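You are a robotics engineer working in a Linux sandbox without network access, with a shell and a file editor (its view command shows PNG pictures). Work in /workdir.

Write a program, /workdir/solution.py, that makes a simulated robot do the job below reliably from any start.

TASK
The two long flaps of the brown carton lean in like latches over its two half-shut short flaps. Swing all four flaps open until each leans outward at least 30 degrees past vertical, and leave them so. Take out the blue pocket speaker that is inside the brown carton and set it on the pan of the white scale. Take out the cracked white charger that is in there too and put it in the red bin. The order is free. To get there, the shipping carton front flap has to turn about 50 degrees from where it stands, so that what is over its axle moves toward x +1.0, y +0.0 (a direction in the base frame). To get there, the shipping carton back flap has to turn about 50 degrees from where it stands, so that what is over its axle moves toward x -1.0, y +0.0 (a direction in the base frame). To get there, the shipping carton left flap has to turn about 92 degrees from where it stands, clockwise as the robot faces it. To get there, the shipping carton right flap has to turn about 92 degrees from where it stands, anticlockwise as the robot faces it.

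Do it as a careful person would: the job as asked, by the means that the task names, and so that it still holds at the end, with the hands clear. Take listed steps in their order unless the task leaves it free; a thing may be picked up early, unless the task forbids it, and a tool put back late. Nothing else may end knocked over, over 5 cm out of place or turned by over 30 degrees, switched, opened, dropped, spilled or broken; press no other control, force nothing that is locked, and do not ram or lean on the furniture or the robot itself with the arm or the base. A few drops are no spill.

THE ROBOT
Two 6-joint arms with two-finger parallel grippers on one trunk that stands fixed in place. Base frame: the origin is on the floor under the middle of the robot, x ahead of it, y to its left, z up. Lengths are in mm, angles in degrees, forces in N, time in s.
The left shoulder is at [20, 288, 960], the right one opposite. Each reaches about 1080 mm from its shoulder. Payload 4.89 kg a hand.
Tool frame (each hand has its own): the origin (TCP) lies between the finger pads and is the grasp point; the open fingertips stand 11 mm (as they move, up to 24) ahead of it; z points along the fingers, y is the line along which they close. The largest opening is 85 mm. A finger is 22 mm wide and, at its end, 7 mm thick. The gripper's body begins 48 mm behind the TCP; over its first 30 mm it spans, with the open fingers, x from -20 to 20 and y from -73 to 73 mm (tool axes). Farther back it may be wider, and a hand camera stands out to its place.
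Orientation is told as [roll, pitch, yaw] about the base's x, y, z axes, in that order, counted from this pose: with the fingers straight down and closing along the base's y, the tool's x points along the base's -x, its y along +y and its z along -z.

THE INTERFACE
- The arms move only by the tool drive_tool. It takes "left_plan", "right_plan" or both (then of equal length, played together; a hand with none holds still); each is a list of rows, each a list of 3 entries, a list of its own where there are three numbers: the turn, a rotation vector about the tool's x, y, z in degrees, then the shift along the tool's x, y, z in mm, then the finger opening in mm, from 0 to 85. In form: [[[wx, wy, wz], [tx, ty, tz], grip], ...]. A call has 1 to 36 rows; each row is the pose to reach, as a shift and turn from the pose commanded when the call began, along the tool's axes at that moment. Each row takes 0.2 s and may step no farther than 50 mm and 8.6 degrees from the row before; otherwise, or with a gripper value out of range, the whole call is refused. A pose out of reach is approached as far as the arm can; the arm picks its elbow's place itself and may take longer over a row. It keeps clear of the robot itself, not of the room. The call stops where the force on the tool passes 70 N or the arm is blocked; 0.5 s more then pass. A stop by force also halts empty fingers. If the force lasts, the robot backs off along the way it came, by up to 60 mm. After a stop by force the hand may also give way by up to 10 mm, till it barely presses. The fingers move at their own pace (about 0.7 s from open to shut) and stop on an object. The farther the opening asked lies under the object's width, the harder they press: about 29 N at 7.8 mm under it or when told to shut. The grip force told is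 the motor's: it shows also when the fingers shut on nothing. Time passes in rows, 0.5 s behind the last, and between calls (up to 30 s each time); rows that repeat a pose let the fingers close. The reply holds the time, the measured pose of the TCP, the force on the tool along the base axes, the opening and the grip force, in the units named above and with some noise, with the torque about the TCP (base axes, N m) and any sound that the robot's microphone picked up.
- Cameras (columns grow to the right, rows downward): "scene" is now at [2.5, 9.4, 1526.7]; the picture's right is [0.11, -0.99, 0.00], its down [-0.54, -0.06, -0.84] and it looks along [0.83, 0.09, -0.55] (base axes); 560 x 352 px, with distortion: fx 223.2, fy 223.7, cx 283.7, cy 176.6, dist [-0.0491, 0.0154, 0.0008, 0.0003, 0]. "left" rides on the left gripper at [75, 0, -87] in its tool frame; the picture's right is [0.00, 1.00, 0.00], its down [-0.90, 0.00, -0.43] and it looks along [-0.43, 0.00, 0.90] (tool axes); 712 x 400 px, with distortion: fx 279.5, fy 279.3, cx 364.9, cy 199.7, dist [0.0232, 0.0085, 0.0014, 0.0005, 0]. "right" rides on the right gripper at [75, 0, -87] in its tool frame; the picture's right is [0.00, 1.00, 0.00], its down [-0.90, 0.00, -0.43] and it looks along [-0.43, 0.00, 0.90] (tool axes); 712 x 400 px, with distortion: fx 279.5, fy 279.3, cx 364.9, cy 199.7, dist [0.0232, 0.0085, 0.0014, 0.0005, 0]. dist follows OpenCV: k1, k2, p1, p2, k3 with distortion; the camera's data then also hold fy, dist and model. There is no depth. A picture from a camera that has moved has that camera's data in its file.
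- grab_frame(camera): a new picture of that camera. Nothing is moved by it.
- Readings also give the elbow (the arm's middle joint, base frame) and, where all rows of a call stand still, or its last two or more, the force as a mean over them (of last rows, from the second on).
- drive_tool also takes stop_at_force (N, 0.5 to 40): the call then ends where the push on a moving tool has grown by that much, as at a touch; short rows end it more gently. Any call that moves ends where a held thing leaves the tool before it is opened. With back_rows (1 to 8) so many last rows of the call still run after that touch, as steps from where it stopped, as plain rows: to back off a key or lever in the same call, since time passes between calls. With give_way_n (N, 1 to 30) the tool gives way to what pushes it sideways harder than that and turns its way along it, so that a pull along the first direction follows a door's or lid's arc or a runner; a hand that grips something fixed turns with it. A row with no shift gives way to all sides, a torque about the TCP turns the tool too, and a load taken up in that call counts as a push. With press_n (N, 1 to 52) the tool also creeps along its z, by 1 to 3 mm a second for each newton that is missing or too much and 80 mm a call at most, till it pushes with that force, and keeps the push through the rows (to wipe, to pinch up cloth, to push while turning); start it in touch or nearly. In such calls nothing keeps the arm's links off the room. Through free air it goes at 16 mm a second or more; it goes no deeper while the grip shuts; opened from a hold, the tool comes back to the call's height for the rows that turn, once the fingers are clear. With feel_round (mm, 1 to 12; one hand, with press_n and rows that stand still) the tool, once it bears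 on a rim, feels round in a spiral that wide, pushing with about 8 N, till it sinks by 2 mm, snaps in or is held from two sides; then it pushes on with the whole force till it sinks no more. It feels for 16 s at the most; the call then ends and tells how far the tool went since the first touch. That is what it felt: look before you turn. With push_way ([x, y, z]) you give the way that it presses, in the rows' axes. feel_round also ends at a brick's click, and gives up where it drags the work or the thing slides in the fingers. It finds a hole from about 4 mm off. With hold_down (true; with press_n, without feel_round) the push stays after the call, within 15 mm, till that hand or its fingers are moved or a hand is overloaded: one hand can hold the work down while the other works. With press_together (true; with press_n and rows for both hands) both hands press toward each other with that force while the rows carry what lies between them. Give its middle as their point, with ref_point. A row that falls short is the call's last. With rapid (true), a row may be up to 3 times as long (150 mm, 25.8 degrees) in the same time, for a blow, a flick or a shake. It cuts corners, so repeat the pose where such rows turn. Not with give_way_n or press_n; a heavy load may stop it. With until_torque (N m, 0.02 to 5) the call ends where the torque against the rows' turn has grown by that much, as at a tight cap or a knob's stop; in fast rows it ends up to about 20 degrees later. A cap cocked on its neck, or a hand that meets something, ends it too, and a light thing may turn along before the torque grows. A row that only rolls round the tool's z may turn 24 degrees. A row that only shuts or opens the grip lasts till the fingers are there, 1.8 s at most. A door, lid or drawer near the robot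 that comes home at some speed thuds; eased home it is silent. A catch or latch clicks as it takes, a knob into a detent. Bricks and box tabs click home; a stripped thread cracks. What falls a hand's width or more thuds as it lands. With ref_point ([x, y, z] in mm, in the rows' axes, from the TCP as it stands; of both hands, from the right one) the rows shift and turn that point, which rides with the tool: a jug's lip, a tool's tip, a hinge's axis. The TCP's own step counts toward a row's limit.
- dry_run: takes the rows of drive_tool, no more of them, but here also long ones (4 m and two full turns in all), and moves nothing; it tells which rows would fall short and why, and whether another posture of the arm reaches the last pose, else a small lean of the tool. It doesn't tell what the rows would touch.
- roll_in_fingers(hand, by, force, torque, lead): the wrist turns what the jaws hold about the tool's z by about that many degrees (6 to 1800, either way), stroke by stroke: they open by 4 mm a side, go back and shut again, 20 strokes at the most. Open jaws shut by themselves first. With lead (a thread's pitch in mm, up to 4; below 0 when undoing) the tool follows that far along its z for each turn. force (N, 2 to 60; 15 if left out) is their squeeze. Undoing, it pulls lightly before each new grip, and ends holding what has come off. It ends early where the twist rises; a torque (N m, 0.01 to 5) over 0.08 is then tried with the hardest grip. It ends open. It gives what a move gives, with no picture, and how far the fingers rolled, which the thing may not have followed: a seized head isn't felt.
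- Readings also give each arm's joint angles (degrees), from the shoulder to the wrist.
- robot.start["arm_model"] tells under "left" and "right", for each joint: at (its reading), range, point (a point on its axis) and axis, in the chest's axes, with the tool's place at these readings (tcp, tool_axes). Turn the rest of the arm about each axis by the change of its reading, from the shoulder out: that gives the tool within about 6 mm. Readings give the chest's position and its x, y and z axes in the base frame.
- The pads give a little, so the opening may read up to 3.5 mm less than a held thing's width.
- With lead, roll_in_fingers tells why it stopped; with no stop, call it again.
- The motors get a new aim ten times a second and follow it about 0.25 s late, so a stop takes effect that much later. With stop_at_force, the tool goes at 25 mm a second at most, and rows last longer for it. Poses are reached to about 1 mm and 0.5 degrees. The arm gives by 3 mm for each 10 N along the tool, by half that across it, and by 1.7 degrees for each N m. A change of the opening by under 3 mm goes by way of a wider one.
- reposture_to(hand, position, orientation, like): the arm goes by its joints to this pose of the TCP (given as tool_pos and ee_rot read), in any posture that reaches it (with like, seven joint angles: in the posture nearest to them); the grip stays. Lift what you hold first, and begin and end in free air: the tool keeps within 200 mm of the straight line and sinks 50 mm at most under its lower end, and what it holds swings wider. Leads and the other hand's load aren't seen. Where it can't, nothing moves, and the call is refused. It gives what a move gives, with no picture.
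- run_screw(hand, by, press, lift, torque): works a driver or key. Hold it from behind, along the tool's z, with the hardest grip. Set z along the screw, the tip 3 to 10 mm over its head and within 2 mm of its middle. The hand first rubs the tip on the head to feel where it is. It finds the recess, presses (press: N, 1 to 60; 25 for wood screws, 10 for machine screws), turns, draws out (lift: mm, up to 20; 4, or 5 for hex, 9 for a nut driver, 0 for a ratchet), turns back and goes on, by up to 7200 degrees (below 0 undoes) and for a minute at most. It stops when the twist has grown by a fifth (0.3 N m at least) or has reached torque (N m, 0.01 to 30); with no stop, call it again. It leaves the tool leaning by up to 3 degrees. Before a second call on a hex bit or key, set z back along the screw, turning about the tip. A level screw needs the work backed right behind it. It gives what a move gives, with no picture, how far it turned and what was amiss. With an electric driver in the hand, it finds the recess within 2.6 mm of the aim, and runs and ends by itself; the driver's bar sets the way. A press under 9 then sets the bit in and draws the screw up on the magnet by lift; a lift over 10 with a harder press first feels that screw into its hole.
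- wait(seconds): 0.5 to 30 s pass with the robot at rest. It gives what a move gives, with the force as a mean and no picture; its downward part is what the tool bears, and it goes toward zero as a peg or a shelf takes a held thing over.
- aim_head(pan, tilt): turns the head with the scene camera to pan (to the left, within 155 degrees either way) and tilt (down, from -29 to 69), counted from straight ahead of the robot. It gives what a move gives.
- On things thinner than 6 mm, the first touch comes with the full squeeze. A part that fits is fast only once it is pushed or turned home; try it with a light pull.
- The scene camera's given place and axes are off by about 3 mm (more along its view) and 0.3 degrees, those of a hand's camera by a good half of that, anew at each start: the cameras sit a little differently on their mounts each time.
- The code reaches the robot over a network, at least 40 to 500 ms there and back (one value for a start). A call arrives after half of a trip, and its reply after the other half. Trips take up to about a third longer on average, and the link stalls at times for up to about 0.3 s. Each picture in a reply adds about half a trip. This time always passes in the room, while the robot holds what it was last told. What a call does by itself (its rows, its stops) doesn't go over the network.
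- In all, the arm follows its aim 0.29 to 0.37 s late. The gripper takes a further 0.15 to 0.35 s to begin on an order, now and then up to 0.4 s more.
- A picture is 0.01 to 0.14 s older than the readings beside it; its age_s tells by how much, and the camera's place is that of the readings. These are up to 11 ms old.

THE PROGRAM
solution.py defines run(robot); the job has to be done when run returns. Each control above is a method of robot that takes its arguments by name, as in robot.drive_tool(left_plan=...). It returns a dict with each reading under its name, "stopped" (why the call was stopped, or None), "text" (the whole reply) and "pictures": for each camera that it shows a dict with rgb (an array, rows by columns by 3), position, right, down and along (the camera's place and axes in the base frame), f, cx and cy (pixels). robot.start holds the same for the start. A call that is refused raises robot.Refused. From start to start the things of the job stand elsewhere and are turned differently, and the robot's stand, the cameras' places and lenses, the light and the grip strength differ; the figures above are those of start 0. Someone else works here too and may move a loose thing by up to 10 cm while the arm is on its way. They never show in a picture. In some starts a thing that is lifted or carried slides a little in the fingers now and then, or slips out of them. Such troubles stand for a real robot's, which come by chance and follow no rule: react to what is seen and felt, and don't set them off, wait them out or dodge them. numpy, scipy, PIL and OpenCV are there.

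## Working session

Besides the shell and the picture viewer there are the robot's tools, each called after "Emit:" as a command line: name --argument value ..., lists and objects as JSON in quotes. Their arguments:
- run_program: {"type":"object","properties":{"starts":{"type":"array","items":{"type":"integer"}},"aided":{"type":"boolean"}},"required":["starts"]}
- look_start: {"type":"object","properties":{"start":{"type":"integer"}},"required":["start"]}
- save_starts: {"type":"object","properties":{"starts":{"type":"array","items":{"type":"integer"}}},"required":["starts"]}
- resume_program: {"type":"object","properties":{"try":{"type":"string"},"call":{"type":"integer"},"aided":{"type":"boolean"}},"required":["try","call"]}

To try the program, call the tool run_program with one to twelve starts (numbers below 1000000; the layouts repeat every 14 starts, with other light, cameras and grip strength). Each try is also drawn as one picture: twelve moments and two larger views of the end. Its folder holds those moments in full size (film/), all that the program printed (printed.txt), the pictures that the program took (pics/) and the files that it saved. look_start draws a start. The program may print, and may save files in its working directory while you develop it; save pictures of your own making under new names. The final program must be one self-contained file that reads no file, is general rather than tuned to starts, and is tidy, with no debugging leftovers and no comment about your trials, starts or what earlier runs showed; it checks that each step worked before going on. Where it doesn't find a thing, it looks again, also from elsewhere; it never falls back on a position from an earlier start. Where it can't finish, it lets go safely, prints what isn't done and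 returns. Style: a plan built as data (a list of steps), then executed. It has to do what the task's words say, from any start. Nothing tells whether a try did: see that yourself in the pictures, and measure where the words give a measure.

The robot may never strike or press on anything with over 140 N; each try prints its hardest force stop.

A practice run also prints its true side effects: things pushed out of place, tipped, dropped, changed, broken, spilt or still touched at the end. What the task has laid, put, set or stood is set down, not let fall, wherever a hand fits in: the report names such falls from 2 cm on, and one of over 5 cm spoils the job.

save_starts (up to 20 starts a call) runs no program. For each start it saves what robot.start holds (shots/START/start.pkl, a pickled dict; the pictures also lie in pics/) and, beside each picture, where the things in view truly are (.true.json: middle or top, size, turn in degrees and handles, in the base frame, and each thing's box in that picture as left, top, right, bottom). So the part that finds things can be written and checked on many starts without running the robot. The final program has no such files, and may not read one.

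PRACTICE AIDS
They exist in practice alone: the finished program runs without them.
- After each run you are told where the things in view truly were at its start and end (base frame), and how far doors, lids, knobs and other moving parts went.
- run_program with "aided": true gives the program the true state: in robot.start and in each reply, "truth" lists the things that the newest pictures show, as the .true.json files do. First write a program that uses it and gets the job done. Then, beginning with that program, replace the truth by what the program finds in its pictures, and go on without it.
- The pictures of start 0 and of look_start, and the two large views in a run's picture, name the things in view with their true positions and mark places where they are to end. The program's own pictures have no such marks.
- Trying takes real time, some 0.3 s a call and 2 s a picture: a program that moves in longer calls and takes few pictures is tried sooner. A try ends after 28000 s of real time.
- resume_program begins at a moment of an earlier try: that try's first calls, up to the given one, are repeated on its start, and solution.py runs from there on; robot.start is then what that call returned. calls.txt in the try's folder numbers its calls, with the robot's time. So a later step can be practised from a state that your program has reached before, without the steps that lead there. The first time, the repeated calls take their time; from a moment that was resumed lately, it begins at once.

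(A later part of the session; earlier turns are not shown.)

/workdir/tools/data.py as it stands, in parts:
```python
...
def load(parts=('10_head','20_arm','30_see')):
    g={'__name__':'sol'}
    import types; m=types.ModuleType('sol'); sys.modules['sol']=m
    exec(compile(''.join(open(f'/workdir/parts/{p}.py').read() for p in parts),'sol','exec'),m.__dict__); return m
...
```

Emit:
run_program --starts '[32,33,34,35,36,37,38,39,40,41,44,45]'

```text
start 32: the program ran to its end; ended at 438 s after 133 calls; force stops 0; side effects: none; picture: runs/010_start32/film.png
truly, at the start (base frame, mm): shipping carton front flap middle [960.0, 243.0, 1091.0], turned to -3.1 degrees (shut -90.0, open 60.0); shipping carton back flap middle [740.0, 243.0, 1091.0], turned to -3.1 degrees (shut -90.0, open 60.0); shipping carton left flap middle [850.0, 130.0, 1070.0], turned to -45.3 degrees (shut -90.0, open 60.0); shipping carton right flap middle [850.0, 356.0, 1070.0], turned to -45.3 degrees (shut -90.0, open 60.0); pocket speaker middle [850.0, 183.0, 889.0], turned 0.0 degrees; parcel scale pan top [864.0, -107.0, 878.0], turned -90.0 degrees
truly, at the end (base frame, mm): shipping carton front flap middle [1011.0, 243.0, 1064.0], turned to 58.9 degrees (shut -90.0, open 60.0); shipping carton back flap middle [690.0, 243.0, 1066.0], turned to 57.1 degrees (shut -90.0, open 60.0); shipping carton left flap middle [850.0, 42.0, 1061.0], turned to 57.4 degrees (shut -90.0, open 60.0); shipping carton right flap middle [850.0, 443.0, 1062.0], turned to 56.5 degrees (shut -90.0, open 60.0); pocket speaker middle [864.0, -110.0, 901.0], turned 90.0 degrees; cracked wall charger middle [781.0, -385.0, 877.0], turned -167.0 degrees; reject bin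 top [784.0, -398.0, 864.0], turned 102.0 degrees
truly, parts that move: shipping carton front flap turns from -90 (shut) to 60 (open) degrees: -3.1 at the start, -3.1 to 58.9 on the way, 58.9 at the end; shipping carton back flap turns from -90 (shut) to 60 (open) degrees: -3.1 at the start, -3.1 to 57.1 on the way, 57.1 at the end; shipping carton left flap turns from -90 (shut) to 60 (open) degrees: -45.3 at the start, -45.7 to 57.4 on the way, 57.4 at the end; shipping carton right flap turns from -90 (shut) to 60 (open) degrees: -45.3 at the start, -45.5 to 56.5 on the way, 56.5 at the end; parcel scale tare button slides from 0 (shut) to 2 (open) mm: -0 at the start, -0 to -0 on the way, -0 at the end; rechargeable fan vanes turns from 0 (shut) to 180 (open) degrees: 0 at the start, 0 to 0 on the way, 0 at the end; rechargeable fan speed dial turns from 0 (shut) to 120 (open) degrees: 0 at the start, 0 to 0 on the way, 0 at the end

start 33: the program ran to its end; ended at 342 s after 108 calls; force stops 0; side effects: none; picture: runs/010_start33/film.png
truly, at the start (base frame, mm): shipping carton front flap middle [860.0, 297.0, 1091.0], turned to -3.1 degrees (shut -90.0, open 60.0); shipping carton back flap middle [640.0, 297.0, 1091.0], turned to -3.1 degrees (shut -90.0, open 60.0); shipping carton left flap middle [750.0, 184.0, 1070.0], turned to -45.3 degrees (shut -90.0, open 60.0); shipping carton right flap middle [750.0, 410.0, 1070.0], turned to -45.3 degrees (shut -90.0, open 60.0); parcel scale pan top [764.0, -53.0, 878.0], turned -90.0 degrees
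truly, at the end (base frame, mm): shipping carton front flap middle [910.0, 297.0, 1066.0], turned to 56.4 degrees (shut -90.0, open 60.0); shipping carton back flap middle [589.0, 297.0, 1065.0], turned to 58.1 degrees (shut -90.0, open 60.0); shipping carton left flap middle [750.0, 97.0, 1062.0], turned to 56.3 degrees (shut -90.0, open 60.0); shipping carton right flap middle [750.0, 498.0, 1061.0], turned to 57.8 degrees (shut -90.0, open 60.0); pocket speaker middle [768.0, -56.0, 901.0], turned 90.0 degrees; cracked wall charger middle [665.0, -365.0, 877.0], turned 73.0 degrees; reject bin top [668.0, -366.0, 864.0], turned 164.0 degrees
truly, parts that move: shipping carton front flap turns from -90 (shut) to 60 (open) degrees: -3.1 at the start, -3.1 to 56.4 on the way, 56.4 at the end; shipping carton back flap turns from -90 (shut) to 60 (open) degrees: -3.1 at the start, -3.1 to 58.1 on the way, 58.1 at the end; shipping carton left flap turns from -90 (shut) to 60 (open) degrees: -45.3 at the start, -45.7 to 56.3 on the way, 56.3 at the end; shipping carton right flap turns from -90 (shut) to 60 (open) degrees: -45.3 at the start, -45.5 to 57.8 on the way, 57.8 at the end; parcel scale tare button slides from 0 (shut) to 2 (open) mm: -0 at the start, -0 to -0 on the way, -0 at the end; rechargeable fan vanes turns from 0 (shut) to 180 (open) degrees: 0 at the start, 0 to 0 on the way, 0 at the end; rechargeable fan speed dial turns from 0 (shut) to 120 (open) degrees: 0 at the start, 0 to 0 on the way, 0 at the end; gum remover bottle trigger turns from 0 (shut) to 20 (open) degrees: -0 at the start, -0 to -0 on the way, -0 at the end

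start 34: the program ran to its end; ended at 341 s after 112 calls; force stops 0; side effects: none; picture: runs/010_start34/film.png
truly, at the start (base frame, mm): shipping carton front flap middle [860.0, 216.0, 1091.0], turned to -3.1 degrees (shut -90.0, open 60.0); shipping carton back flap middle [640.0, 216.0, 1091.0], turned to -3.1 degrees (shut -90.0, open 60.0); shipping carton left flap middle [750.0, 103.0, 1070.0], turned to -45.3 degrees (shut -90.0, open 60.0); shipping carton right flap middle [750.0, 329.0, 1070.0], turned to -45.3 degrees (shut -90.0, open 60.0); parcel scale pan top [764.0, -134.0, 878.0], turned -90.0 degrees; reject bin top [671.0, -388.0, 864.0], turned 74.0 degrees; lid middle [756.0, 576.0, 1070.0], turned 0.0 degrees
truly, at the end (base frame, mm): shipping carton front flap middle [910.0, 216.0, 1066.0], turned to 56.6 degrees (shut -90.0, open 60.0); shipping carton back flap middle [589.0, 216.0, 1065.0], turned to 58.4 degrees (shut -90.0, open 60.0); shipping carton left flap middle [750.0, 15.0, 1060.0], turned to 58.5 degrees (shut -90.0, open 60.0); shipping carton right flap middle [750.0, 416.0, 1062.0], turned to 56.0 degrees (shut -90.0, open 60.0); pocket speaker middle [740.0, -128.0, 901.0], turned -178.0 degrees; cracked wall charger middle [663.0, -409.0, 877.0], turned -16.0 degrees; reject bin top [671.0, -388.0, 864.0], turned 74.0 degrees; lid middle [756.0, 576.0, 1070.0], turned 0.0 degrees
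truly, parts that move: shipping carton front flap turns from -90 (shut) to 60 (open) degrees: -3.1 at the start, -3.1 to 56.6 on the way, 56.6 at the end; shipping carton back flap turns from -90 (shut) to 60 (open) degrees: -3.1 at the start, -3.1 to 58.4 on the way, 58.4 at the end; shipping carton left flap turns from -90 (shut) to 60 (open) degrees: -45.3 at the start, -45.7 to 58.5 on the way, 58.5 at the end; shipping carton right flap turns from -90 (shut) to 60 (open) degrees: -45.3 at the start, -45.5 to 56 on the way, 56 at the end; parcel scale tare button slides from 0 (shut) to 2 (open) mm: -0 at the start, -0 to -0 on the way, -0 at the end; rechargeable fan vanes turns from 0 (shut) to 180 (open) degrees: 0 at the start, 0 to 0 on the way, 0 at the end; rechargeable fan speed dial turns from 0 (shut) to 120 (open) degrees: 0 at the start, 0 to 0 on the way, 0 at the end

start 35: the program ran to its end; ended at 343 s after 109 calls; force stops 0; side effects: none; picture: runs/010_start35/film.png
truly, at the start (base frame, mm): shipping carton front flap middle [910.0, 340.0, 1091.0], turned to -3.1 degrees (shut -90.0, open 60.0); shipping carton back flap middle [690.0, 340.0, 1091.0], turned to -3.1 degrees (shut -90.0, open 60.0); shipping carton left flap middle [800.0, 227.0, 1070.0], turned to -45.3 degrees (shut -90.0, open 60.0); shipping carton right flap middle [800.0, 453.0, 1070.0], turned to -45.3 degrees (shut -90.0, open 60.0); parcel scale pan top [814.0, -10.0, 878.0], turned -90.0 degrees; reject bin top [745.0, -267.0, 864.0], turned -138.0 degrees
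truly, at the end (base frame, mm): shipping carton front flap middle [960.0, 340.0, 1065.0], turned to 57.9 degrees (shut -90.0, open 60.0); shipping carton back flap middle [640.0, 340.0, 1066.0], turned to 56.7 degrees (shut -90.0, open 60.0); shipping carton left flap middle [800.0, 140.0, 1061.0], turned to 56.9 degrees (shut -90.0, open 60.0); shipping carton right flap middle [800.0, 540.0, 1062.0], turned to 56.4 degrees (shut -90.0, open 60.0); pocket speaker middle [814.0, -9.0, 901.0], turned 90.0 degrees; cracked wall charger middle [729.0, -279.0, 877.0], turned -48.0 degrees; reject bin top [745.0, -267.0, 864.0], turned -138.0 degrees
truly, parts that move: shipping carton front flap turns from -90 (shut) to 60 (open) degrees: -3.1 at the start, -3.1 to 57.9 on the way, 57.9 at the end; shipping carton back flap turns from -90 (shut) to 60 (open) degrees: -3.1 at the start, -3.1 to 56.7 on the way, 56.7 at the end; shipping carton left flap turns from -90 (shut) to 60 (open) degrees: -45.3 at the start, -45.7 to 56.9 on the way, 56.9 at the end; shipping carton right flap turns from -90 (shut) to 60 (open) degrees: -45.3 at the start, -45.5 to 56.4 on the way, 56.4 at the end; parcel scale tare button slides from 0 (shut) to 2 (open) mm: -0 at the start, -0 to -0 on the way, -0 at the end; rechargeable fan vanes turns from 0 (shut) to 180 (open) degrees: 0 at the start, 0 to 0 on the way, 0 at the end; rechargeable fan speed dial turns from 0 (shut) to 120 (open) degrees: 0 at the start, 0 to 0 on the way, 0 at the end; gum remover bottle trigger turns from 0 (shut) to 20 (open) degrees: -0 at the start, -0 to -0 on the way, -0 at the end

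start 36: the program ran to its end; ended at 397 s after 117 calls; force stops 0; side effects: none; picture: runs/010_start36/film.png
truly, at the start (base frame, mm): shipping carton front flap middle [960.0, 359.0, 1091.0], turned to -3.1 degrees (shut -90.0, open 60.0); shipping carton back flap middle [740.0, 359.0, 1091.0], turned to -3.1 degrees (shut -90.0, open 60.0); shipping carton left flap middle [850.0, 246.0, 1070.0], turned to -45.3 degrees (shut -90.0, open 60.0); shipping carton right flap middle [850.0, 472.0, 1070.0], turned to -45.3 degrees (shut -90.0, open 60.0); pocket speaker middle [850.0, 299.0, 889.0], turned 0.0 degrees; parcel scale pan top [864.0, 9.0, 878.0], turned -90.0 degrees; reject bin top [792.0, -267.0, 864.0], turned -142.0 degrees
truly, at the end (base frame, mm): shipping carton front flap middle [1010.0, 359.0, 1066.0], turned to 56.7 degrees (shut -90.0, open 60.0); shipping carton back flap middle [690.0, 359.0, 1065.0], turned to 58.0 degrees (shut -90.0, open 60.0); shipping carton left flap middle [850.0, 159.0, 1062.0], turned to 56.5 degrees (shut -90.0, open 60.0); shipping carton right flap middle [850.0, 559.0, 1062.0], turned to 56.6 degrees (shut -90.0, open 60.0); pocket speaker middle [842.0, 18.0, 901.0], turned 179.0 degrees; cracked wall charger middle [777.0, -281.0, 877.0], turned -83.0 degrees; reject bin top [792.0, -267.0, 864.0], turned -142.0 degrees
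truly, parts that move: shipping carton front flap turns from -90 (shut) to 60 (open) degrees: -3.1 at the start, -3.1 to 56.7 on the way, 56.7 at the end; shipping carton back flap turns from -90 (shut) to 60 (open) degrees: -3.1 at the start, -3.1 to 58 on the way, 58 at the end; shipping carton left flap turns from -90 (shut) to 60 (open) degrees: -45.3 at the start, -45.7 to 56.5 on the way, 56.5 at the end; shipping carton right flap turns from -90 (shut) to 60 (open) degrees: -45.3 at the start, -45.5 to 56.6 on the way, 56.6 at the end; parcel scale tare button slides from 0 (shut) to 2 (open) mm: -0 at the start, -0 to -0 on the way, -0 at the end; rechargeable fan vanes turns from 0 (shut) to 180 (open) degrees: 0 at the start, 0 to 0 on the way, 0 at the end; rechargeable fan speed dial turns from 0 (shut) to 120 (open) degrees: 0 at the start, 0 to 0 on the way, 0 at the end; gum remover bottle trigger turns from 0 (shut) to 20 (open) degrees: -0 at the start, -0 to -0 on the way, -0 at the end

start 37: the program ran to its end; ended at 375 s after 128 calls; force stops 0; side effects: none; picture: runs/010_start37/film.png
truly, at the start (base frame, mm): shipping carton front flap middle [942.0, 250.0, 1091.0], turned to -3.1 degrees (shut -90.0, open 60.0); shipping carton back flap middle [722.0, 250.0, 1091.0], turned to -3.1 degrees (shut -90.0, open 60.0); shipping carton left flap middle [832.0, 137.0, 1070.0], turned to -45.3 degrees (shut -90.0, open 60.0); shipping carton right flap middle [832.0, 363.0, 1070.0], turned to -45.3 degrees (shut -90.0, open 60.0); pocket speaker middle [832.0, 190.0, 889.0], turned 0.0 degrees; parcel scale pan top [846.0, -100.0, 878.0], turned -90.0 degrees
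truly, at the end (base frame, mm): shipping carton front flap middle [992.0, 250.0, 1065.0], turned to 57.8 degrees (shut -90.0, open 60.0); shipping carton back flap middle [673.0, 250.0, 1066.0], turned to 56.1 degrees (shut -90.0, open 60.0); shipping carton left flap middle [832.0, 49.0, 1060.0], turned to 58.0 degrees (shut -90.0, open 60.0); shipping carton right flap middle [832.0, 449.0, 1063.0], turned to 55.0 degrees (shut -90.0, open 60.0); pocket speaker middle [843.0, -104.0, 901.0], turned 90.0 degrees; cracked wall charger middle [656.0, -386.0, 877.0], turned -97.0 degrees; reject bin top [672.0, -384.0, 864.0], turned -6.0 degrees
truly, parts that move: shipping carton front flap turns from -90 (shut) to 60 (open) degrees: -3.1 at the start, -3.1 to 57.8 on the way, 57.8 at the end; shipping carton back flap turns from -90 (shut) to 60 (open) degrees: -3.1 at the start, -3.1 to 56.1 on the way, 56.1 at the end; shipping carton left flap turns from -90 (shut) to 60 (open) degrees: -45.3 at the start, -45.7 to 58 on the way, 58 at the end; shipping carton right flap turns from -90 (shut) to 60 (open) degrees: -45.3 at the start, -45.5 to 55 on the way, 55 at the end; parcel scale tare button slides from 0 (shut) to 2 (open) mm: -0 at the start, -0 to -0 on the way, -0 at the end; rechargeable fan vanes turns from 0 (shut) to 180 (open) degrees: 0 at the start, 0 to 0 on the way, 0 at the end; rechargeable fan speed dial turns from 0 (shut) to 120 (open) degrees: 0 at the start, 0 to 0 on the way, 0 at the end

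start 38: the program ran to its end; ended at 406 s after 121 calls; force stops 0; side effects: none; picture: runs/010_start38/film.png
truly, at the start (base frame, mm): shipping carton front flap middle [889.0, 250.0, 1091.0], turned to -3.1 degrees (shut -90.0, open 60.0); shipping carton back flap middle [669.0, 250.0, 1091.0], turned to -3.1 degrees (shut -90.0, open 60.0); shipping carton left flap middle [779.0, 137.0, 1070.0], turned to -45.3 degrees (shut -90.0, open 60.0); shipping carton right flap middle [779.0, 363.0, 1070.0], turned to -45.3 degrees (shut -90.0, open 60.0); pocket speaker middle [779.0, 190.0, 889.0], turned 0.0 degrees; parcel scale pan top [793.0, -100.0, 878.0], turned -90.0 degrees
truly, at the end (base frame, mm): shipping carton front flap middle [940.0, 251.0, 1065.0], turned to 57.5 degrees (shut -90.0, open 60.0); shipping carton back flap middle [619.0, 250.0, 1065.0], turned to 58.1 degrees (shut -90.0, open 60.0); shipping carton left flap middle [779.0, 50.0, 1062.0], turned to 56.5 degrees (shut -90.0, open 60.0); shipping carton right flap middle [779.0, 451.0, 1061.0], turned to 57.9 degrees (shut -90.0, open 60.0); pocket speaker middle [784.0, -87.0, 901.0], turned 91.0 degrees; cracked wall charger middle [730.0, -403.0, 877.0], turned -95.0 degrees
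truly, parts that move: shipping carton front flap turns from -90 (shut) to 60 (open) degrees: -3.1 at the start, -3.1 to 57.5 on the way, 57.5 at the end; shipping carton back flap turns from -90 (shut) to 60 (open) degrees: -3.1 at the start, -3.1 to 58.1 on the way, 58.1 at the end; shipping carton left flap turns from -90 (shut) to 60 (open) degrees: -45.3 at the start, -45.7 to 56.5 on the way, 56.5 at the end; shipping carton right flap turns from -90 (shut) to 60 (open) degrees: -45.3 at the start, -45.5 to 57.9 on the way, 57.9 at the end; parcel scale tare button slides from 0 (shut) to 2 (open) mm: -0 at the start, -0 to -0 on the way, -0 at the end; rechargeable fan vanes turns from 0 (shut) to 180 (open) degrees: 0 at the start, 0 to 0 on the way, 0 at the end; rechargeable fan speed dial turns from 0 (shut) to 120 (open) degrees: 0 at the start, 0 to 0 on the way, 0 at the end; gum remover bottle trigger turns from 0 (shut) to 20 (open) degrees: -0 at the start, -0 to -0 on the way, -0 at the end

start 39: the program ran to its end; ended at 370 s after 110 calls; force stops 0; side effects: none; picture: runs/010_start39/film.png
truly, at the start (base frame, mm): shipping carton front flap middle [792.0, 250.0, 1091.0], turned to -3.1 degrees (shut -90.0, open 60.0); shipping carton back flap middle [572.0, 250.0, 1091.0], turned to -3.1 degrees (shut -90.0, open 60.0); shipping carton left flap middle [682.0, 137.0, 1070.0], turned to -45.3 degrees (shut -90.0, open 60.0); shipping carton right flap middle [682.0, 363.0, 1070.0], turned to -45.3 degrees (shut -90.0, open 60.0); parcel scale pan top [696.0, -100.0, 878.0], turned -90.0 degrees; reject bin top [618.0, -349.0, 864.0], turned 14.0 degrees; lid middle [688.0, 610.0, 1070.0], turned 0.0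 degrees; tumbler middle [608.0, 480.0, 906.0], turned 0.0 degrees; shipping carton middle [682.0, 250.0, 945.0], turned 90.0 degrees
truly, at the end (base frame, mm): shipping carton front flap middle [842.0, 250.0, 1065.0], turned to 57.6 degrees (shut -90.0, open 60.0); shipping carton back flap middle [522.0, 250.0, 1065.0], turned to 57.5 degrees (shut -90.0, open 60.0); shipping carton left flap middle [682.0, 50.0, 1062.0], turned to 55.6 degrees (shut -90.0, open 60.0); shipping carton right flap middle [682.0, 450.0, 1061.0], turned to 57.1 degrees (shut -90.0, open 60.0); pocket speaker middle [695.0, -98.0, 901.0], turned 92.0 degrees; cracked wall charger middle [614.0, -350.0, 877.0], turned 104.0 degrees; reject bin top [618.0, -349.0, 864.0], turned 14.0 degrees; lid middle [688.0, 610.0, 1070.0], turned 0.0 degrees; reject bin middle [618.0, -349.0, 922.0], turned 14.0 degrees; tumbler middle [608.0, 480.0, 906.0], turned 0.0 degrees
truly, parts that move: shipping carton front flap turns from -90 (shut) to 60 (open) degrees: -3.1 at the start, -3.1 to 57.6 on the way, 57.6 at the end; shipping carton back flap turns from -90 (shut) to 60 (open) degrees: -3.1 at the start, -3.1 to 57.5 on the way, 57.5 at the end; shipping carton left flap turns from -90 (shut) to 60 (open) degrees: -45.3 at the start, -45.7 to 55.6 on the way, 55.6 at the end; shipping carton right flap turns from -90 (shut) to 60 (open) degrees: -45.3 at the start, -45.5 to 57.1 on the way, 57.1 at the end; parcel scale tare button slides from 0 (shut) to 2 (open) mm: -0 at the start, -0 to -0 on the way, -0 at the end; rechargeable fan vanes turns from 0 (shut) to 180 (open) degrees: 0 at the start, 0 to 0 on the way, 0 at the end; rechargeable fan speed dial turns from 0 (shut) to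 120 (open) degrees: 0 at the start, 0 to 0 on the way, 0 at the end

start 40: the program ran to its end; ended at 344 s after 110 calls; force stops 0; side effects: none; picture: runs/010_start40/film.png
truly, at the start (base frame, mm): shipping carton front flap middle [910.0, 263.0, 1091.0], turned to -3.1 degrees (shut -90.0, open 60.0); shipping carton back flap middle [690.0, 263.0, 1091.0], turned to -3.1 degrees (shut -90.0, open 60.0); shipping carton left flap middle [800.0, 150.0, 1070.0], turned to -45.3 degrees (shut -90.0, open 60.0); shipping carton right flap middle [800.0, 376.0, 1070.0], turned to -45.3 degrees (shut -90.0, open 60.0); pocket speaker middle [800.0, 203.0, 889.0], turned 0.0 degrees; parcel scale pan top [814.0, -87.0, 878.0], turned -90.0 degrees
truly, at the end (base frame, mm): shipping carton front flap middle [961.0, 263.0, 1064.0], turned to 59.0 degrees (shut -90.0, open 60.0); shipping carton back flap middle [640.0, 263.0, 1066.0], turned to 56.8 degrees (shut -90.0, open 60.0); shipping carton left flap middle [800.0, 61.0, 1059.0], turned to 60.0 degrees (shut -90.0, open 60.0); shipping carton right flap middle [800.0, 463.0, 1062.0], turned to 56.4 degrees (shut -90.0, open 60.0); pocket speaker middle [790.0, -78.0, 901.0], turned 180.0 degrees; cracked wall charger middle [683.0, -359.0, 877.0], turned -136.0 degrees; reject bin top [697.0, -370.0, 864.0], turned -45.0 degrees
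truly, parts that move: shipping carton front flap turns from -90 (shut) to 60 (open) degrees: -3.1 at the start, -3.1 to 59 on the way, 59 at the end; shipping carton back flap turns from -90 (shut) to 60 (open) degrees: -3.1 at the start, -3.1 to 56.8 on the way, 56.8 at the end; shipping carton left flap turns from -90 (shut) to 60 (open) degrees: -45.3 at the start, -45.7 to 60 on the way, 60 at the end; shipping carton right flap turns from -90 (shut) to 60 (open) degrees: -45.3 at the start, -45.5 to 56.4 on the way, 56.4 at the end; parcel scale tare button slides from 0 (shut) to 2 (open) mm: -0 at the start, -0 to -0 on the way, -0 at the end; rechargeable fan vanes turns from 0 (shut) to 180 (open) degrees: 0 at the start, 0 to 0 on the way, 0 at the end; rechargeable fan speed dial turns from 0 (shut) to 120 (open) degrees: 0 at the start, 0 to 0 on the way, 0 at the end

start 41: the program ran to its end; ended at 438 s after 134 calls; force stops 0; side effects: none; picture: runs/010_start41/film.png
truly, at the start (base frame, mm): shipping carton front flap middle [910.0, 304.0, 1091.0], turned to -3.1 degrees (shut -90.0, open 60.0); shipping carton back flap middle [690.0, 304.0, 1091.0], turned to -3.1 degrees (shut -90.0, open 60.0); shipping carton left flap middle [800.0, 191.0, 1070.0], turned to -45.3 degrees (shut -90.0, open 60.0); shipping carton right flap middle [800.0, 417.0, 1070.0], turned to -45.3 degrees (shut -90.0, open 60.0); parcel scale pan top [814.0, -46.0, 878.0], turned -90.0 degrees
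truly, at the end (base frame, mm): shipping carton front flap middle [961.0, 304.0, 1065.0], turned to 57.7 degrees (shut -90.0, open 60.0); shipping carton back flap middle [640.0, 304.0, 1065.0], turned to 57.3 degrees (shut -90.0, open 60.0); shipping carton left flap middle [800.0, 103.0, 1061.0], turned to 57.2 degrees (shut -90.0, open 60.0); shipping carton right flap middle [800.0, 504.0, 1061.0], turned to 56.9 degrees (shut -90.0, open 60.0); pocket speaker middle [793.0, -50.0, 901.0], turned -180.0 degrees; cracked wall charger middle [738.0, -331.0, 877.0], turned -176.0 degrees; reject bin top [737.0, -347.0, 864.0], turned 93.0 degrees
truly, parts that move: shipping carton front flap turns from -90 (shut) to 60 (open) degrees: -3.1 at the start, -3.1 to 57.7 on the way, 57.7 at the end; shipping carton back flap turns from -90 (shut) to 60 (open) degrees: -3.1 at the start, -3.1 to 57.3 on the way, 57.3 at the end; shipping carton left flap turns from -90 (shut) to 60 (open) degrees: -45.3 at the start, -45.7 to 57.2 on the way, 57.2 at the end; shipping carton right flap turns from -90 (shut) to 60 (open) degrees: -45.3 at the start, -45.5 to 56.9 on the way, 56.9 at the end; parcel scale tare button slides from 0 (shut) to 2 (open) mm: -0 at the start, -0 to -0 on the way, -0 at the end; rechargeable fan vanes turns from 0 (shut) to 180 (open) degrees: 0 at the start, 0 to 0 on the way, 0 at the end; rechargeable fan speed dial turns from 0 (shut) to 120 (open) degrees: 0 at the start, 0 to 0 on the way, 0 at the end; gum remover bottle trigger turns from 0 (shut) to 20 (open) degrees: -0 at the start, -0 to -0 on the way, -0 at the end

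start 44: the program ran to its end; ended at 385 s after 110 calls; force stops 0; side effects: none; picture: runs/010_start44/film.png
truly, at the start (base frame, mm): shipping carton front flap middle [898.0, 300.0, 1091.0], turned to -3.1 degrees (shut -90.0, open 60.0); shipping carton back flap middle [678.0, 300.0, 1091.0], turned to -3.1 degrees (shut -90.0, open 60.0); shipping carton left flap middle [788.0, 187.0, 1070.0], turned to -45.3 degrees (shut -90.0, open 60.0); shipping carton right flap middle [788.0, 413.0, 1070.0], turned to -45.3 degrees (shut -90.0, open 60.0); pocket speaker middle [788.0, 240.0, 889.0], turned 0.0 degrees; parcel scale pan top [802.0, -50.0, 878.0], turned -90.0 degrees
truly, at the end (base frame, mm): shipping carton front flap middle [949.0, 300.0, 1065.0], turned to 58.2 degrees (shut -90.0, open 60.0); shipping carton back flap middle [628.0, 300.0, 1065.0], turned to 57.5 degrees (shut -90.0, open 60.0); shipping carton left flap middle [788.0, 99.0, 1060.0], turned to 58.2 degrees (shut -90.0, open 60.0); shipping carton right flap middle [788.0, 500.0, 1062.0], turned to 56.2 degrees (shut -90.0, open 60.0); pocket speaker middle [791.0, -51.0, 901.0], turned 90.0 degrees; cracked wall charger middle [700.0, -321.0, 877.0], turned -77.0 degrees
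truly, parts that move: shipping carton front flap turns from -90 (shut) to 60 (open) degrees: -3.1 at the start, -3.1 to 58.2 on the way, 58.2 at the end; shipping carton back flap turns from -90 (shut) to 60 (open) degrees: -3.1 at the start, -3.1 to 57.5 on the way, 57.5 at the end; shipping carton left flap turns from -90 (shut) to 60 (open) degrees: -45.3 at the start, -45.8 to 58.2 on the way, 58.2 at the end; shipping carton right flap turns from -90 (shut) to 60 (open) degrees: -45.3 at the start, -45.5 to 56.2 on the way, 56.2 at the end; parcel scale tare button slides from 0 (shut) to 2 (open) mm: -0 at the start, -0 to -0 on the way, -0 at the end; rechargeable fan vanes turns from 0 (shut) to 180 (open) degrees: 0 at the start, 0 to 0 on the way, 0 at the end; rechargeable fan speed dial turns from 0 (shut) to 120 (open) degrees: 0 at the start, 0 to 0 on the way, 0 at the end; gum remover bottle trigger turns from 0 (shut) to 20 (open) degrees: -0 at the start, -0 to -0 on the way, -0 at the end

start 45: the program ran to its end; ended at 409 s after 132 calls; force stops 0; side effects: none; picture: runs/010_start45/film.png
truly, at the start (base frame, mm): shipping carton front flap middle [941.0, 250.0, 1091.0], turned to -3.1 degrees (shut -90.0, open 60.0); shipping carton back flap middle [721.0, 250.0, 1091.0], turned to -3.1 degrees (shut -90.0, open 60.0); shipping carton left flap middle [831.0, 137.0, 1070.0], turned to -45.3 degrees (shut -90.0, open 60.0); shipping carton right flap middle [831.0, 363.0, 1070.0], turned to -45.3 degrees (shut -90.0, open 60.0); pocket speaker middle [831.0, 190.0, 889.0], turned 0.0 degrees; parcel scale pan top [845.0, -100.0, 878.0], turned -90.0 degrees
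truly, at the end (base frame, mm): shipping carton front flap middle [992.0, 250.0, 1065.0], turned to 58.0 degrees (shut -90.0, open 60.0); shipping carton back flap middle [671.0, 250.0, 1066.0], turned to 56.8 degrees (shut -90.0, open 60.0); shipping carton left flap middle [831.0, 50.0, 1062.0], turned to 56.5 degrees (shut -90.0, open 60.0); shipping carton right flap middle [831.0, 451.0, 1060.0], turned to 58.1 degrees (shut -90.0, open 60.0); pocket speaker middle [845.0, -98.0, 901.0], turned 91.0 degrees; cracked wall charger middle [723.0, -430.0, 877.0], turned -87.0 degrees
truly, parts that move: shipping carton front flap turns from -90 (shut) to 60 (open) degrees: -3.1 at the start, -3.1 to 58 on the way, 58 at the end; shipping carton back flap turns from -90 (shut) to 60 (open) degrees: -3.1 at the start, -3.1 to 56.8 on the way, 56.8 at the end; shipping carton left flap turns from -90 (shut) to 60 (open) degrees: -45.3 at the start, -45.8 to 56.5 on the way, 56.5 at the end; shipping carton right flap turns from -90 (shut) to 60 (open) degrees: -45.3 at the start, -45.5 to 58.1 on the way, 58.1 at the end; parcel scale tare button slides from 0 (shut) to 2 (open) mm: -0 at the start, -0 to -0 on the way, -0 at the end; rechargeable fan vanes turns from 0 (shut) to 180 (open) degrees: 0 at the start, 0 to 0 on the way, 0 at the end; rechargeable fan speed dial turns from 0 (shut) to 120 (open) degrees: 0 at the start, 0 to 0 on the way, 0 at the end; gum remover bottle trigger turns from 0 (shut) to 20 (open) degrees: -0 at the start, -0 to -0 on the way, -0 at the end
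```

```bash
cd /workdir && cmp solution.py final.py && cmp solution.py runs/010_start45/solution.py && echo same; for d in runs/010_*; do echo "$d printed: $(wc -c < $d/printed.txt) bytes: $(head -c 200 $d/printed.txt)"; done; ls runs/010_start41 runs/010_start41/pics | head -70; head -30 runs/010_start41/calls.txt | cut -c1-260
```

```text
same
runs/010_start32 printed: 0 bytes: 
runs/010_start33 printed: 0 bytes: 
runs/010_start34 printed: 0 bytes: 
runs/010_start35 printed: 0 bytes: 
runs/010_start36 printed: 0 bytes: 
runs/010_start37 printed: 0 bytes: 
runs/010_start38 printed: 0 bytes: 
runs/010_start39 printed: 0 bytes: 
runs/010_start40 printed: 0 bytes: 
runs/010_start41 printed: 0 bytes: 
runs/010_start44 printed: 0 bytes: 
runs/010_start45 printed: 0 bytes: 
runs/010_start41:
calls.txt
film
film.png
pics
printed.txt
solution.py

runs/010_start41/pics:
000_left.json
000_left.png
000_right.json
000_right.png
000_scene.json
000_scene.png
005_scene.json
005_scene.png
009_right.json
009_right.png
013_left.json
013_left.png
014_scene.json
014_scene.png
029_left.json
029_left.png
030_scene.json
030_scene.png
032_left.json
032_left.png
033_scene.json
033_scene.png
048_left.json
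048_left.png
049_scene.json
049_scene.png
052_left.json
052_left.png
056_left.json
056_left.png
059_left.json
059_left.png
063_left.json
063_left.png
064_scene.json
064_scene.png
066_left.json
066_left.png
070_left.json
070_left.png
078_left.json
078_left.png
079_scene.json
079_scene.png
081_left.json
081_left.png
086_left.json
086_left.png
088_left.json
088_left.png
093_left.json
093_left.png
094_scene.json
094_scene.png
102_right.json
102_right.png
106_right.json
106_right.png
108_right.json
108_right.png
114_right.json
1 2.8 s drive_tool
2 6.7 s drive_tool
3 8.0 s aim_head
4 8.1 s grab_frame
5 14.7 s aim_head
6 18.7 s drive_tool
7 18.9 s grab_frame
8 23.7 s drive_tool
9 26.9 s drive_tool
10 27.0 s grab_frame
11 27.2 s grab_frame
12 33.1 s drive_tool
13 36.5 s drive_tool
14 43.2 s drive_tool
15 44.6 s drive_tool
16 48.0 s drive_tool
17 51.4 s drive_tool
18 58.1 s drive_tool
19 59.6 s drive_tool
20 63.9 s drive_tool
21 64.1 s grab_frame
22 64.4 s grab_frame
23 68.7 s drive_tool
24 68.8 s grab_frame
25 69.1 s grab_frame
26 78.2 s drive_tool
27 81.5 s drive_tool
28 91.0 s drive_tool
29 92.3 s drive_tool
30 96.2 s drive_tool
```

```bash
cd /workdir && python - <<'E'
import cv2,glob,numpy as np
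ims=[]
for d in sorted(glob.glob('runs/010_*')):
    f=sorted(glob.glob(d+'/film/*.png'))[-1]; im=cv2.imread(f); h,w=im.shape[:2]
    im=cv2.resize(im[int(.2*h):int(.75*h),int(.12*w):int(.82*w)],(520,260),interpolation=cv2.INTER_CUBIC)
    cv2.putText(im,d[-2:],(5,22),0,0.8,(0,255,255),2); ims.append(im)
cv2.imwrite('/tmp/ends.png',np.vstack([np.hstack(ims[i:i+3]) for i in range(0,12,3)]))
E
```

```text
(no output)
```

View /tmp/ends.png

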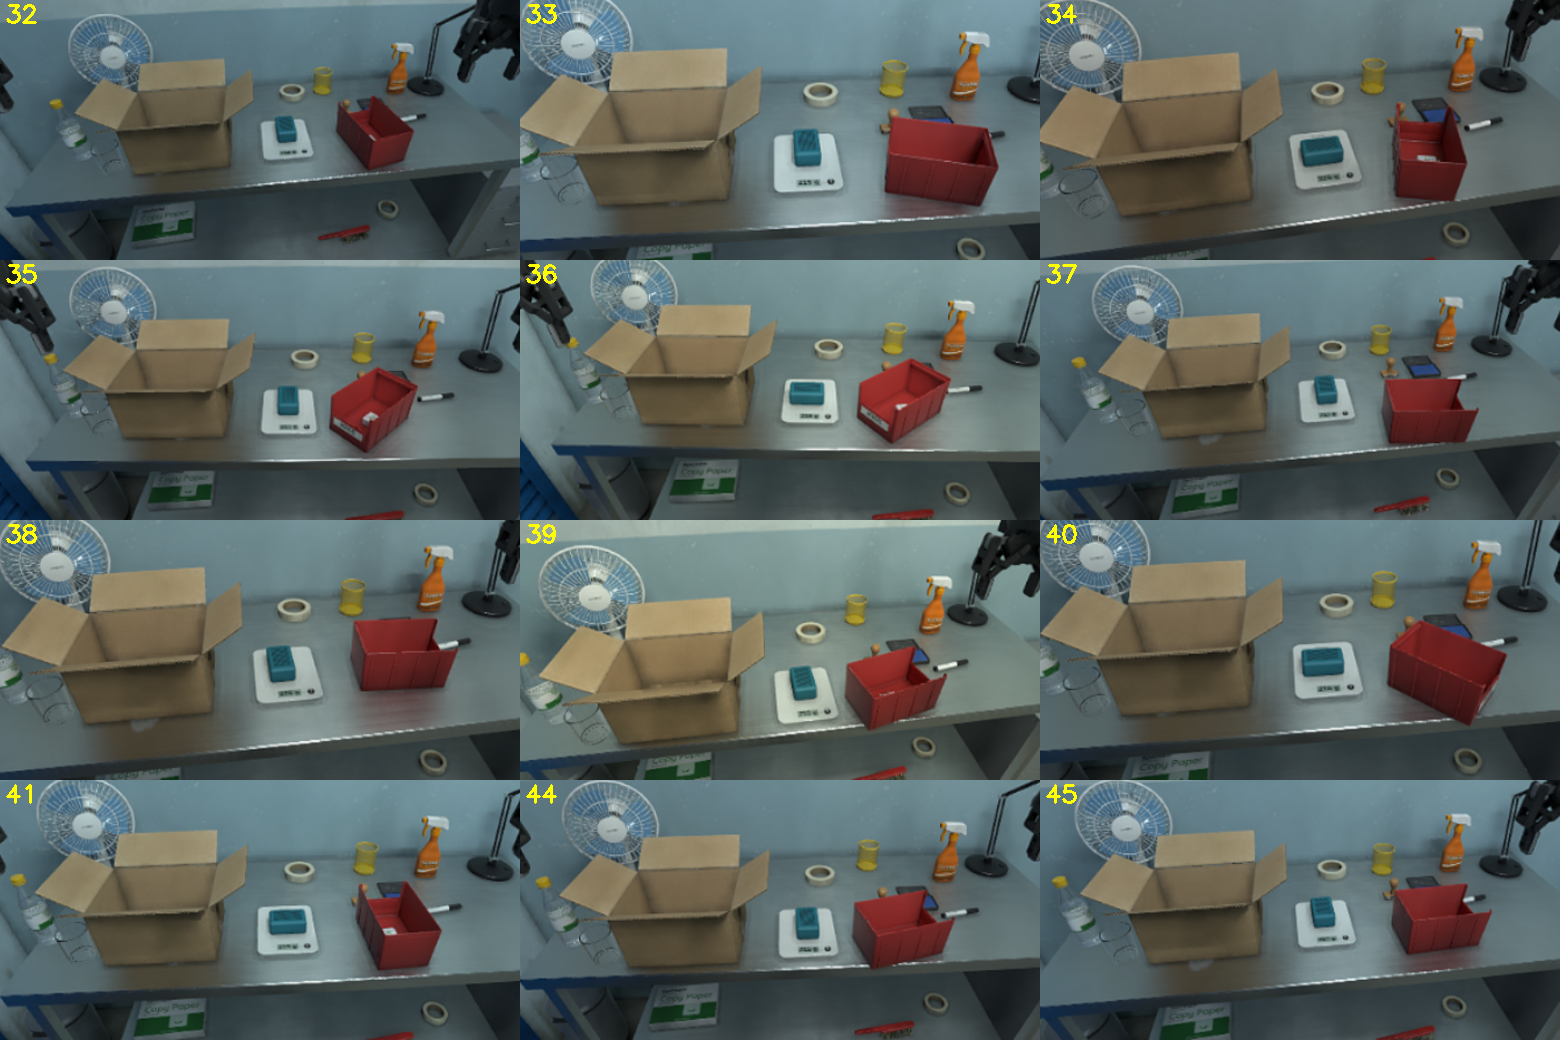

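```bash
cd /workdir && python - <<'E'
import cv2,glob,json,os,numpy as np
ims=[]
for d in sorted(glob.glob('runs/010_*')):
    js=[j for j in sorted(glob.glob(d+'/pics/*.json')) if not os.path.basename(j).startswith('000')]
    seq=[]
    for j in js:
        c=json.load(open(j)); n,cam=os.path.basename(j)[:-5].split('_')
        p=[v for k,v in c.items() if 'pos' in k][0]
        seq.append((int(n),cam,p,j))
    low=[f"{n}{cam[0].upper()}({p[0]:.0f},{p[1]:.0f})" for n,cam,p,_ in seq if cam!='scene' and p[2]<1040]
    print(d[-2:],len(seq),'pictures; at grip height:',' '.join(low))
    j=[s for s in seq if s[1]=='right'][-2 if seq[-1][1]=='right' and seq[-2][1]=='right' else -1][3]
    im=cv2.imread(j[:-5]+'.png')[40:340,156:556].copy(); cv2.putText(im,d[-2:],(5,22),0,0.8,(0,255,255),2); ims.append(im)
cv2.imwrite('/tmp/bins.png',np.vstack([np.hstack(ims[i:i+4]) for i in range(0,12,4)]))
E
grep -h -i -A6 'bin' shots/13/pics/*.true.json shots/13/*.true.json 2>/dev/null | head -c 900; ls shots/13 shots/13/pics
```

```text
32 43 pictures; at grip height: 60L(849,217) 81R(758,-154) 91R(815,-210) 117L(848,267) 137R(727,-41)
33 35 pictures; at grip height: 59L(749,279) 80R(715,4) 106L(748,308)
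34 35 pictures; at grip height: 59L(748,191) 81R(764,-184) 108L(747,228)
35 35 pictures; at grip height: 59L(802,318) 80R(867,-44) 107L(802,353)
36 38 pictures; at grip height: 59L(847,338) 80R(866,-41) 90R(907,-9) 115L(848,367)
37 40 pictures; at grip height: 60L(828,223) 82R(741,-160) 108L(827,257) 129R(702,-36)
38 40 pictures; at grip height: 60L(782,228) 81R(801,-134) 107L(780,280) 122L(776,311)
39 35 pictures; at grip height: 60L(675,228) 83R(604,-91) 109L(678,257)
40 35 pictures; at grip height: 59L(797,238) 80R(814,-124) 108L(797,261)
41 44 pictures; at grip height: 59L(802,278) 88L(798,299) 108R(824,-108) 134L(801,317)
44 35 pictures; at grip height: 60L(787,278) 81R(827,-99) 108L(786,315)
45 43 pictures; at grip height: 59L(832,230) 80R(762,-148) 90R(752,-200) 116L(832,267) 136R(716,-39)
shots/13:
pics
start.pkl

shots/13/pics:
000_left.json
000_left.png
000_left.true.json
000_right.json
000_right.png
000_right.true.json
000_scene.json
000_scene.png
000_scene.true.json
```

View /tmp/bins.png

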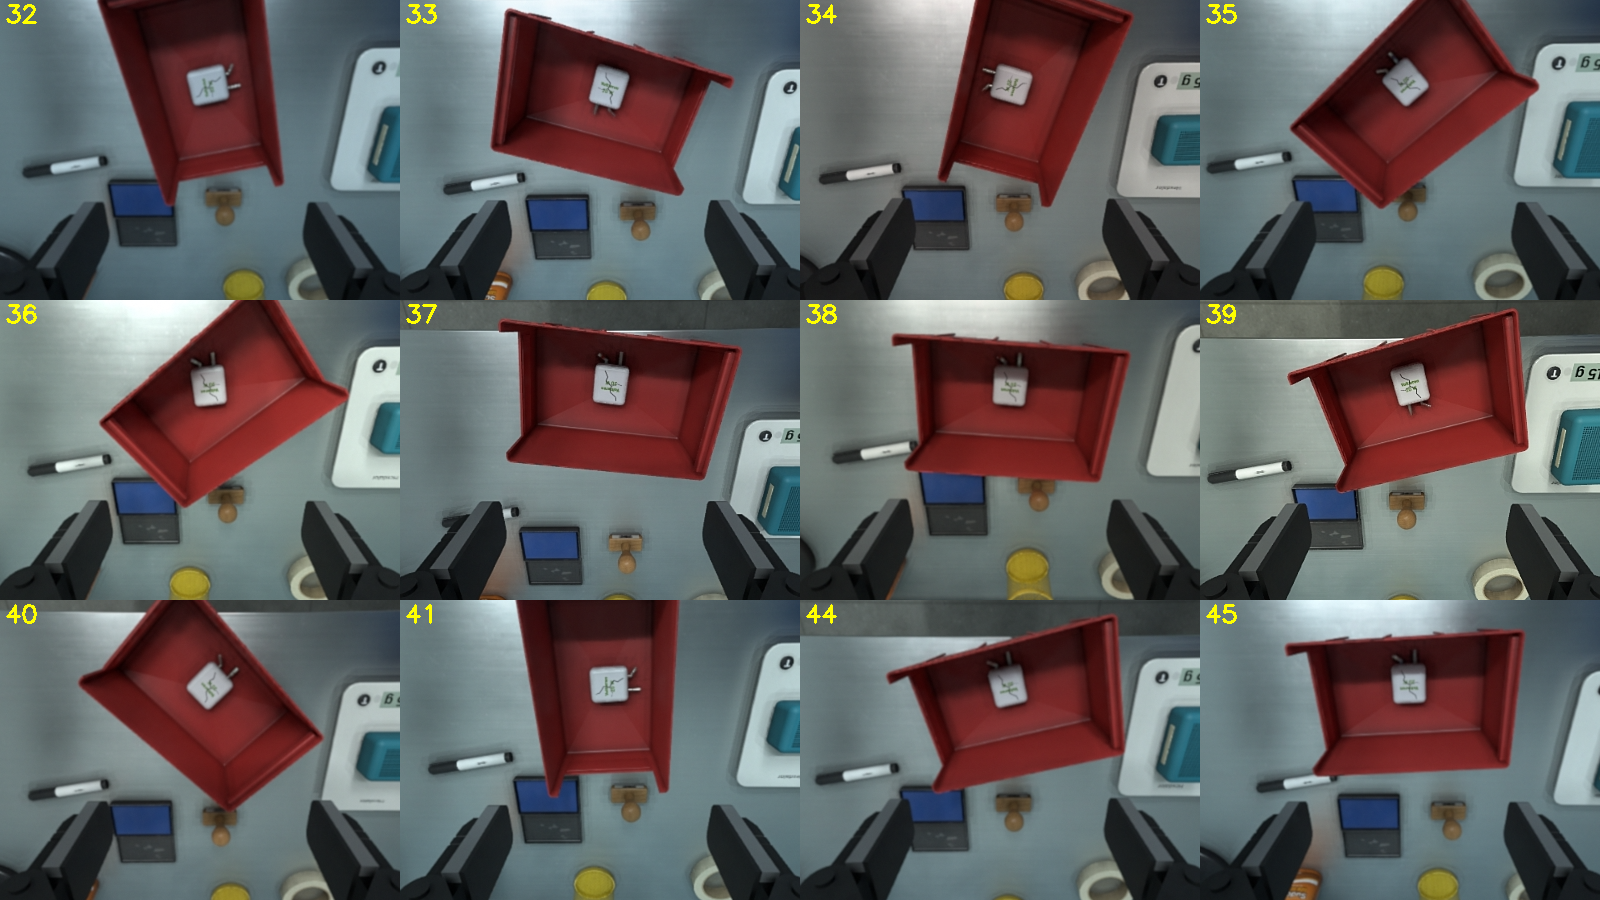

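```bash
cd /workdir && python - <<'E'
import cv2,glob,os,numpy as np
rows=[]
for s,lo,hi,cam in ((32,74,92,'right'),(36,73,91,'right'),(45,73,91,'right'),(38,100,123,'left'),(41,50,89,'left')):
    fs=[f for f in sorted(glob.glob(f'runs/010_start{s}/pics/*_{cam}.png')) if lo<=int(os.path.basename(f)[:3])<=hi]
    if len(fs)>7: fs=[f for f in fs if int(os.path.basename(f)[:3]) not in (63,78)][:7]
    ims=[]
    for f in fs:
        im=cv2.resize(cv2.imread(f)[20:400,166:546],(250,250),interpolation=cv2.INTER_AREA)
        cv2.putText(im,f'{s}:{os.path.basename(f)[:3]}',(5,20),0,0.6,(0,255,255),2); ims.append(im)
    ims+=[ims[0]*0]*(7-len(ims)); rows.append(np.hstack(ims))
cv2.imwrite('/tmp/repick.png',np.vstack(rows))
E
for s in 32 36 45; do echo $s; awk '$1>=55&&$1<=74{printf "%s:%s%s ",$1,$2,($4=="grab_frame"?"P":"")}' runs/010_start$s/calls.txt; echo; done; echo 38;  awk '$1>=76&&$1<=100{printf "%s:%s%s ",$1,$2,($4=="grab_frame"?"P":"")}' runs/010_start38/calls.txt; echo; echo 41; awk '$1>=36&&$1<=72{printf "%s:%s%s ",$1,$2,($4=="grab_frame"?"P":"")}' runs/010_start41/calls.txt
```

```text
32
55:190.7 56:190.9P 57:198.5 58:201.1 59:201.4P 60:207.2 61:207.4P 62:211.1 63:216.3 64:216.5P 65:225.5 66:228.0 67:228.2P 68:234.1 69:234.3P 70:236.5 71:239.9 72:248.0 73:248.3P 74:249.4P 
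36
55:191.0P 56:200.6 57:203.3 58:203.6P 59:209.6 60:209.9P 61:213.4 62:220.7 63:221.0P 64:230.3 65:233.0 66:233.3P 67:239.2 68:239.5P 69:242.6 70:246.1 71:254.0 72:254.3P 73:255.2P 74:262.7 
45
55:181.2P 56:189.2 57:191.6 58:191.6P 59:197.2 60:197.3P 61:200.7 62:206.1 63:206.2P 64:214.2 65:216.6 66:216.7P 67:222.2 68:222.3P 69:224.9 70:228.1 71:233.9 72:234.0P 73:234.6P 74:241.9 
38
76:267.3 77:267.6P 78:272.8 79:275.5 80:275.8P 81:281.6 82:282.0P 83:284.4 84:287.7 85:289.3 86:295.4 87:295.8P 88:296.4P 89:305.2 90:305.5P 91:311.2 92:313.8 93:314.1P 94:320.1 95:320.5P 96:322.9 97:326.5 98:332.0 99:332.3P 100:332.9P 
41
36:115.9P 37:124.7 38:124.9P 39:136.4 40:139.0 41:139.1P 42:144.7 43:144.9P 44:148.7 45:154.1 46:154.3P 47:154.5P 48:162.4 49:162.5P 50:173.9 51:176.3 52:176.4P 53:179.0 54:184.4 55:190.6 56:193.8 57:198.4 58:198.6P 59:198.8P 60:206.7 61:206.8P 62:217.8 63:218.8 64:221.4 65:221.6P 66:227.1 67:227.3P 68:229.9 69:233.2 70:239.6 71:239.7P 72:240.1P 
```

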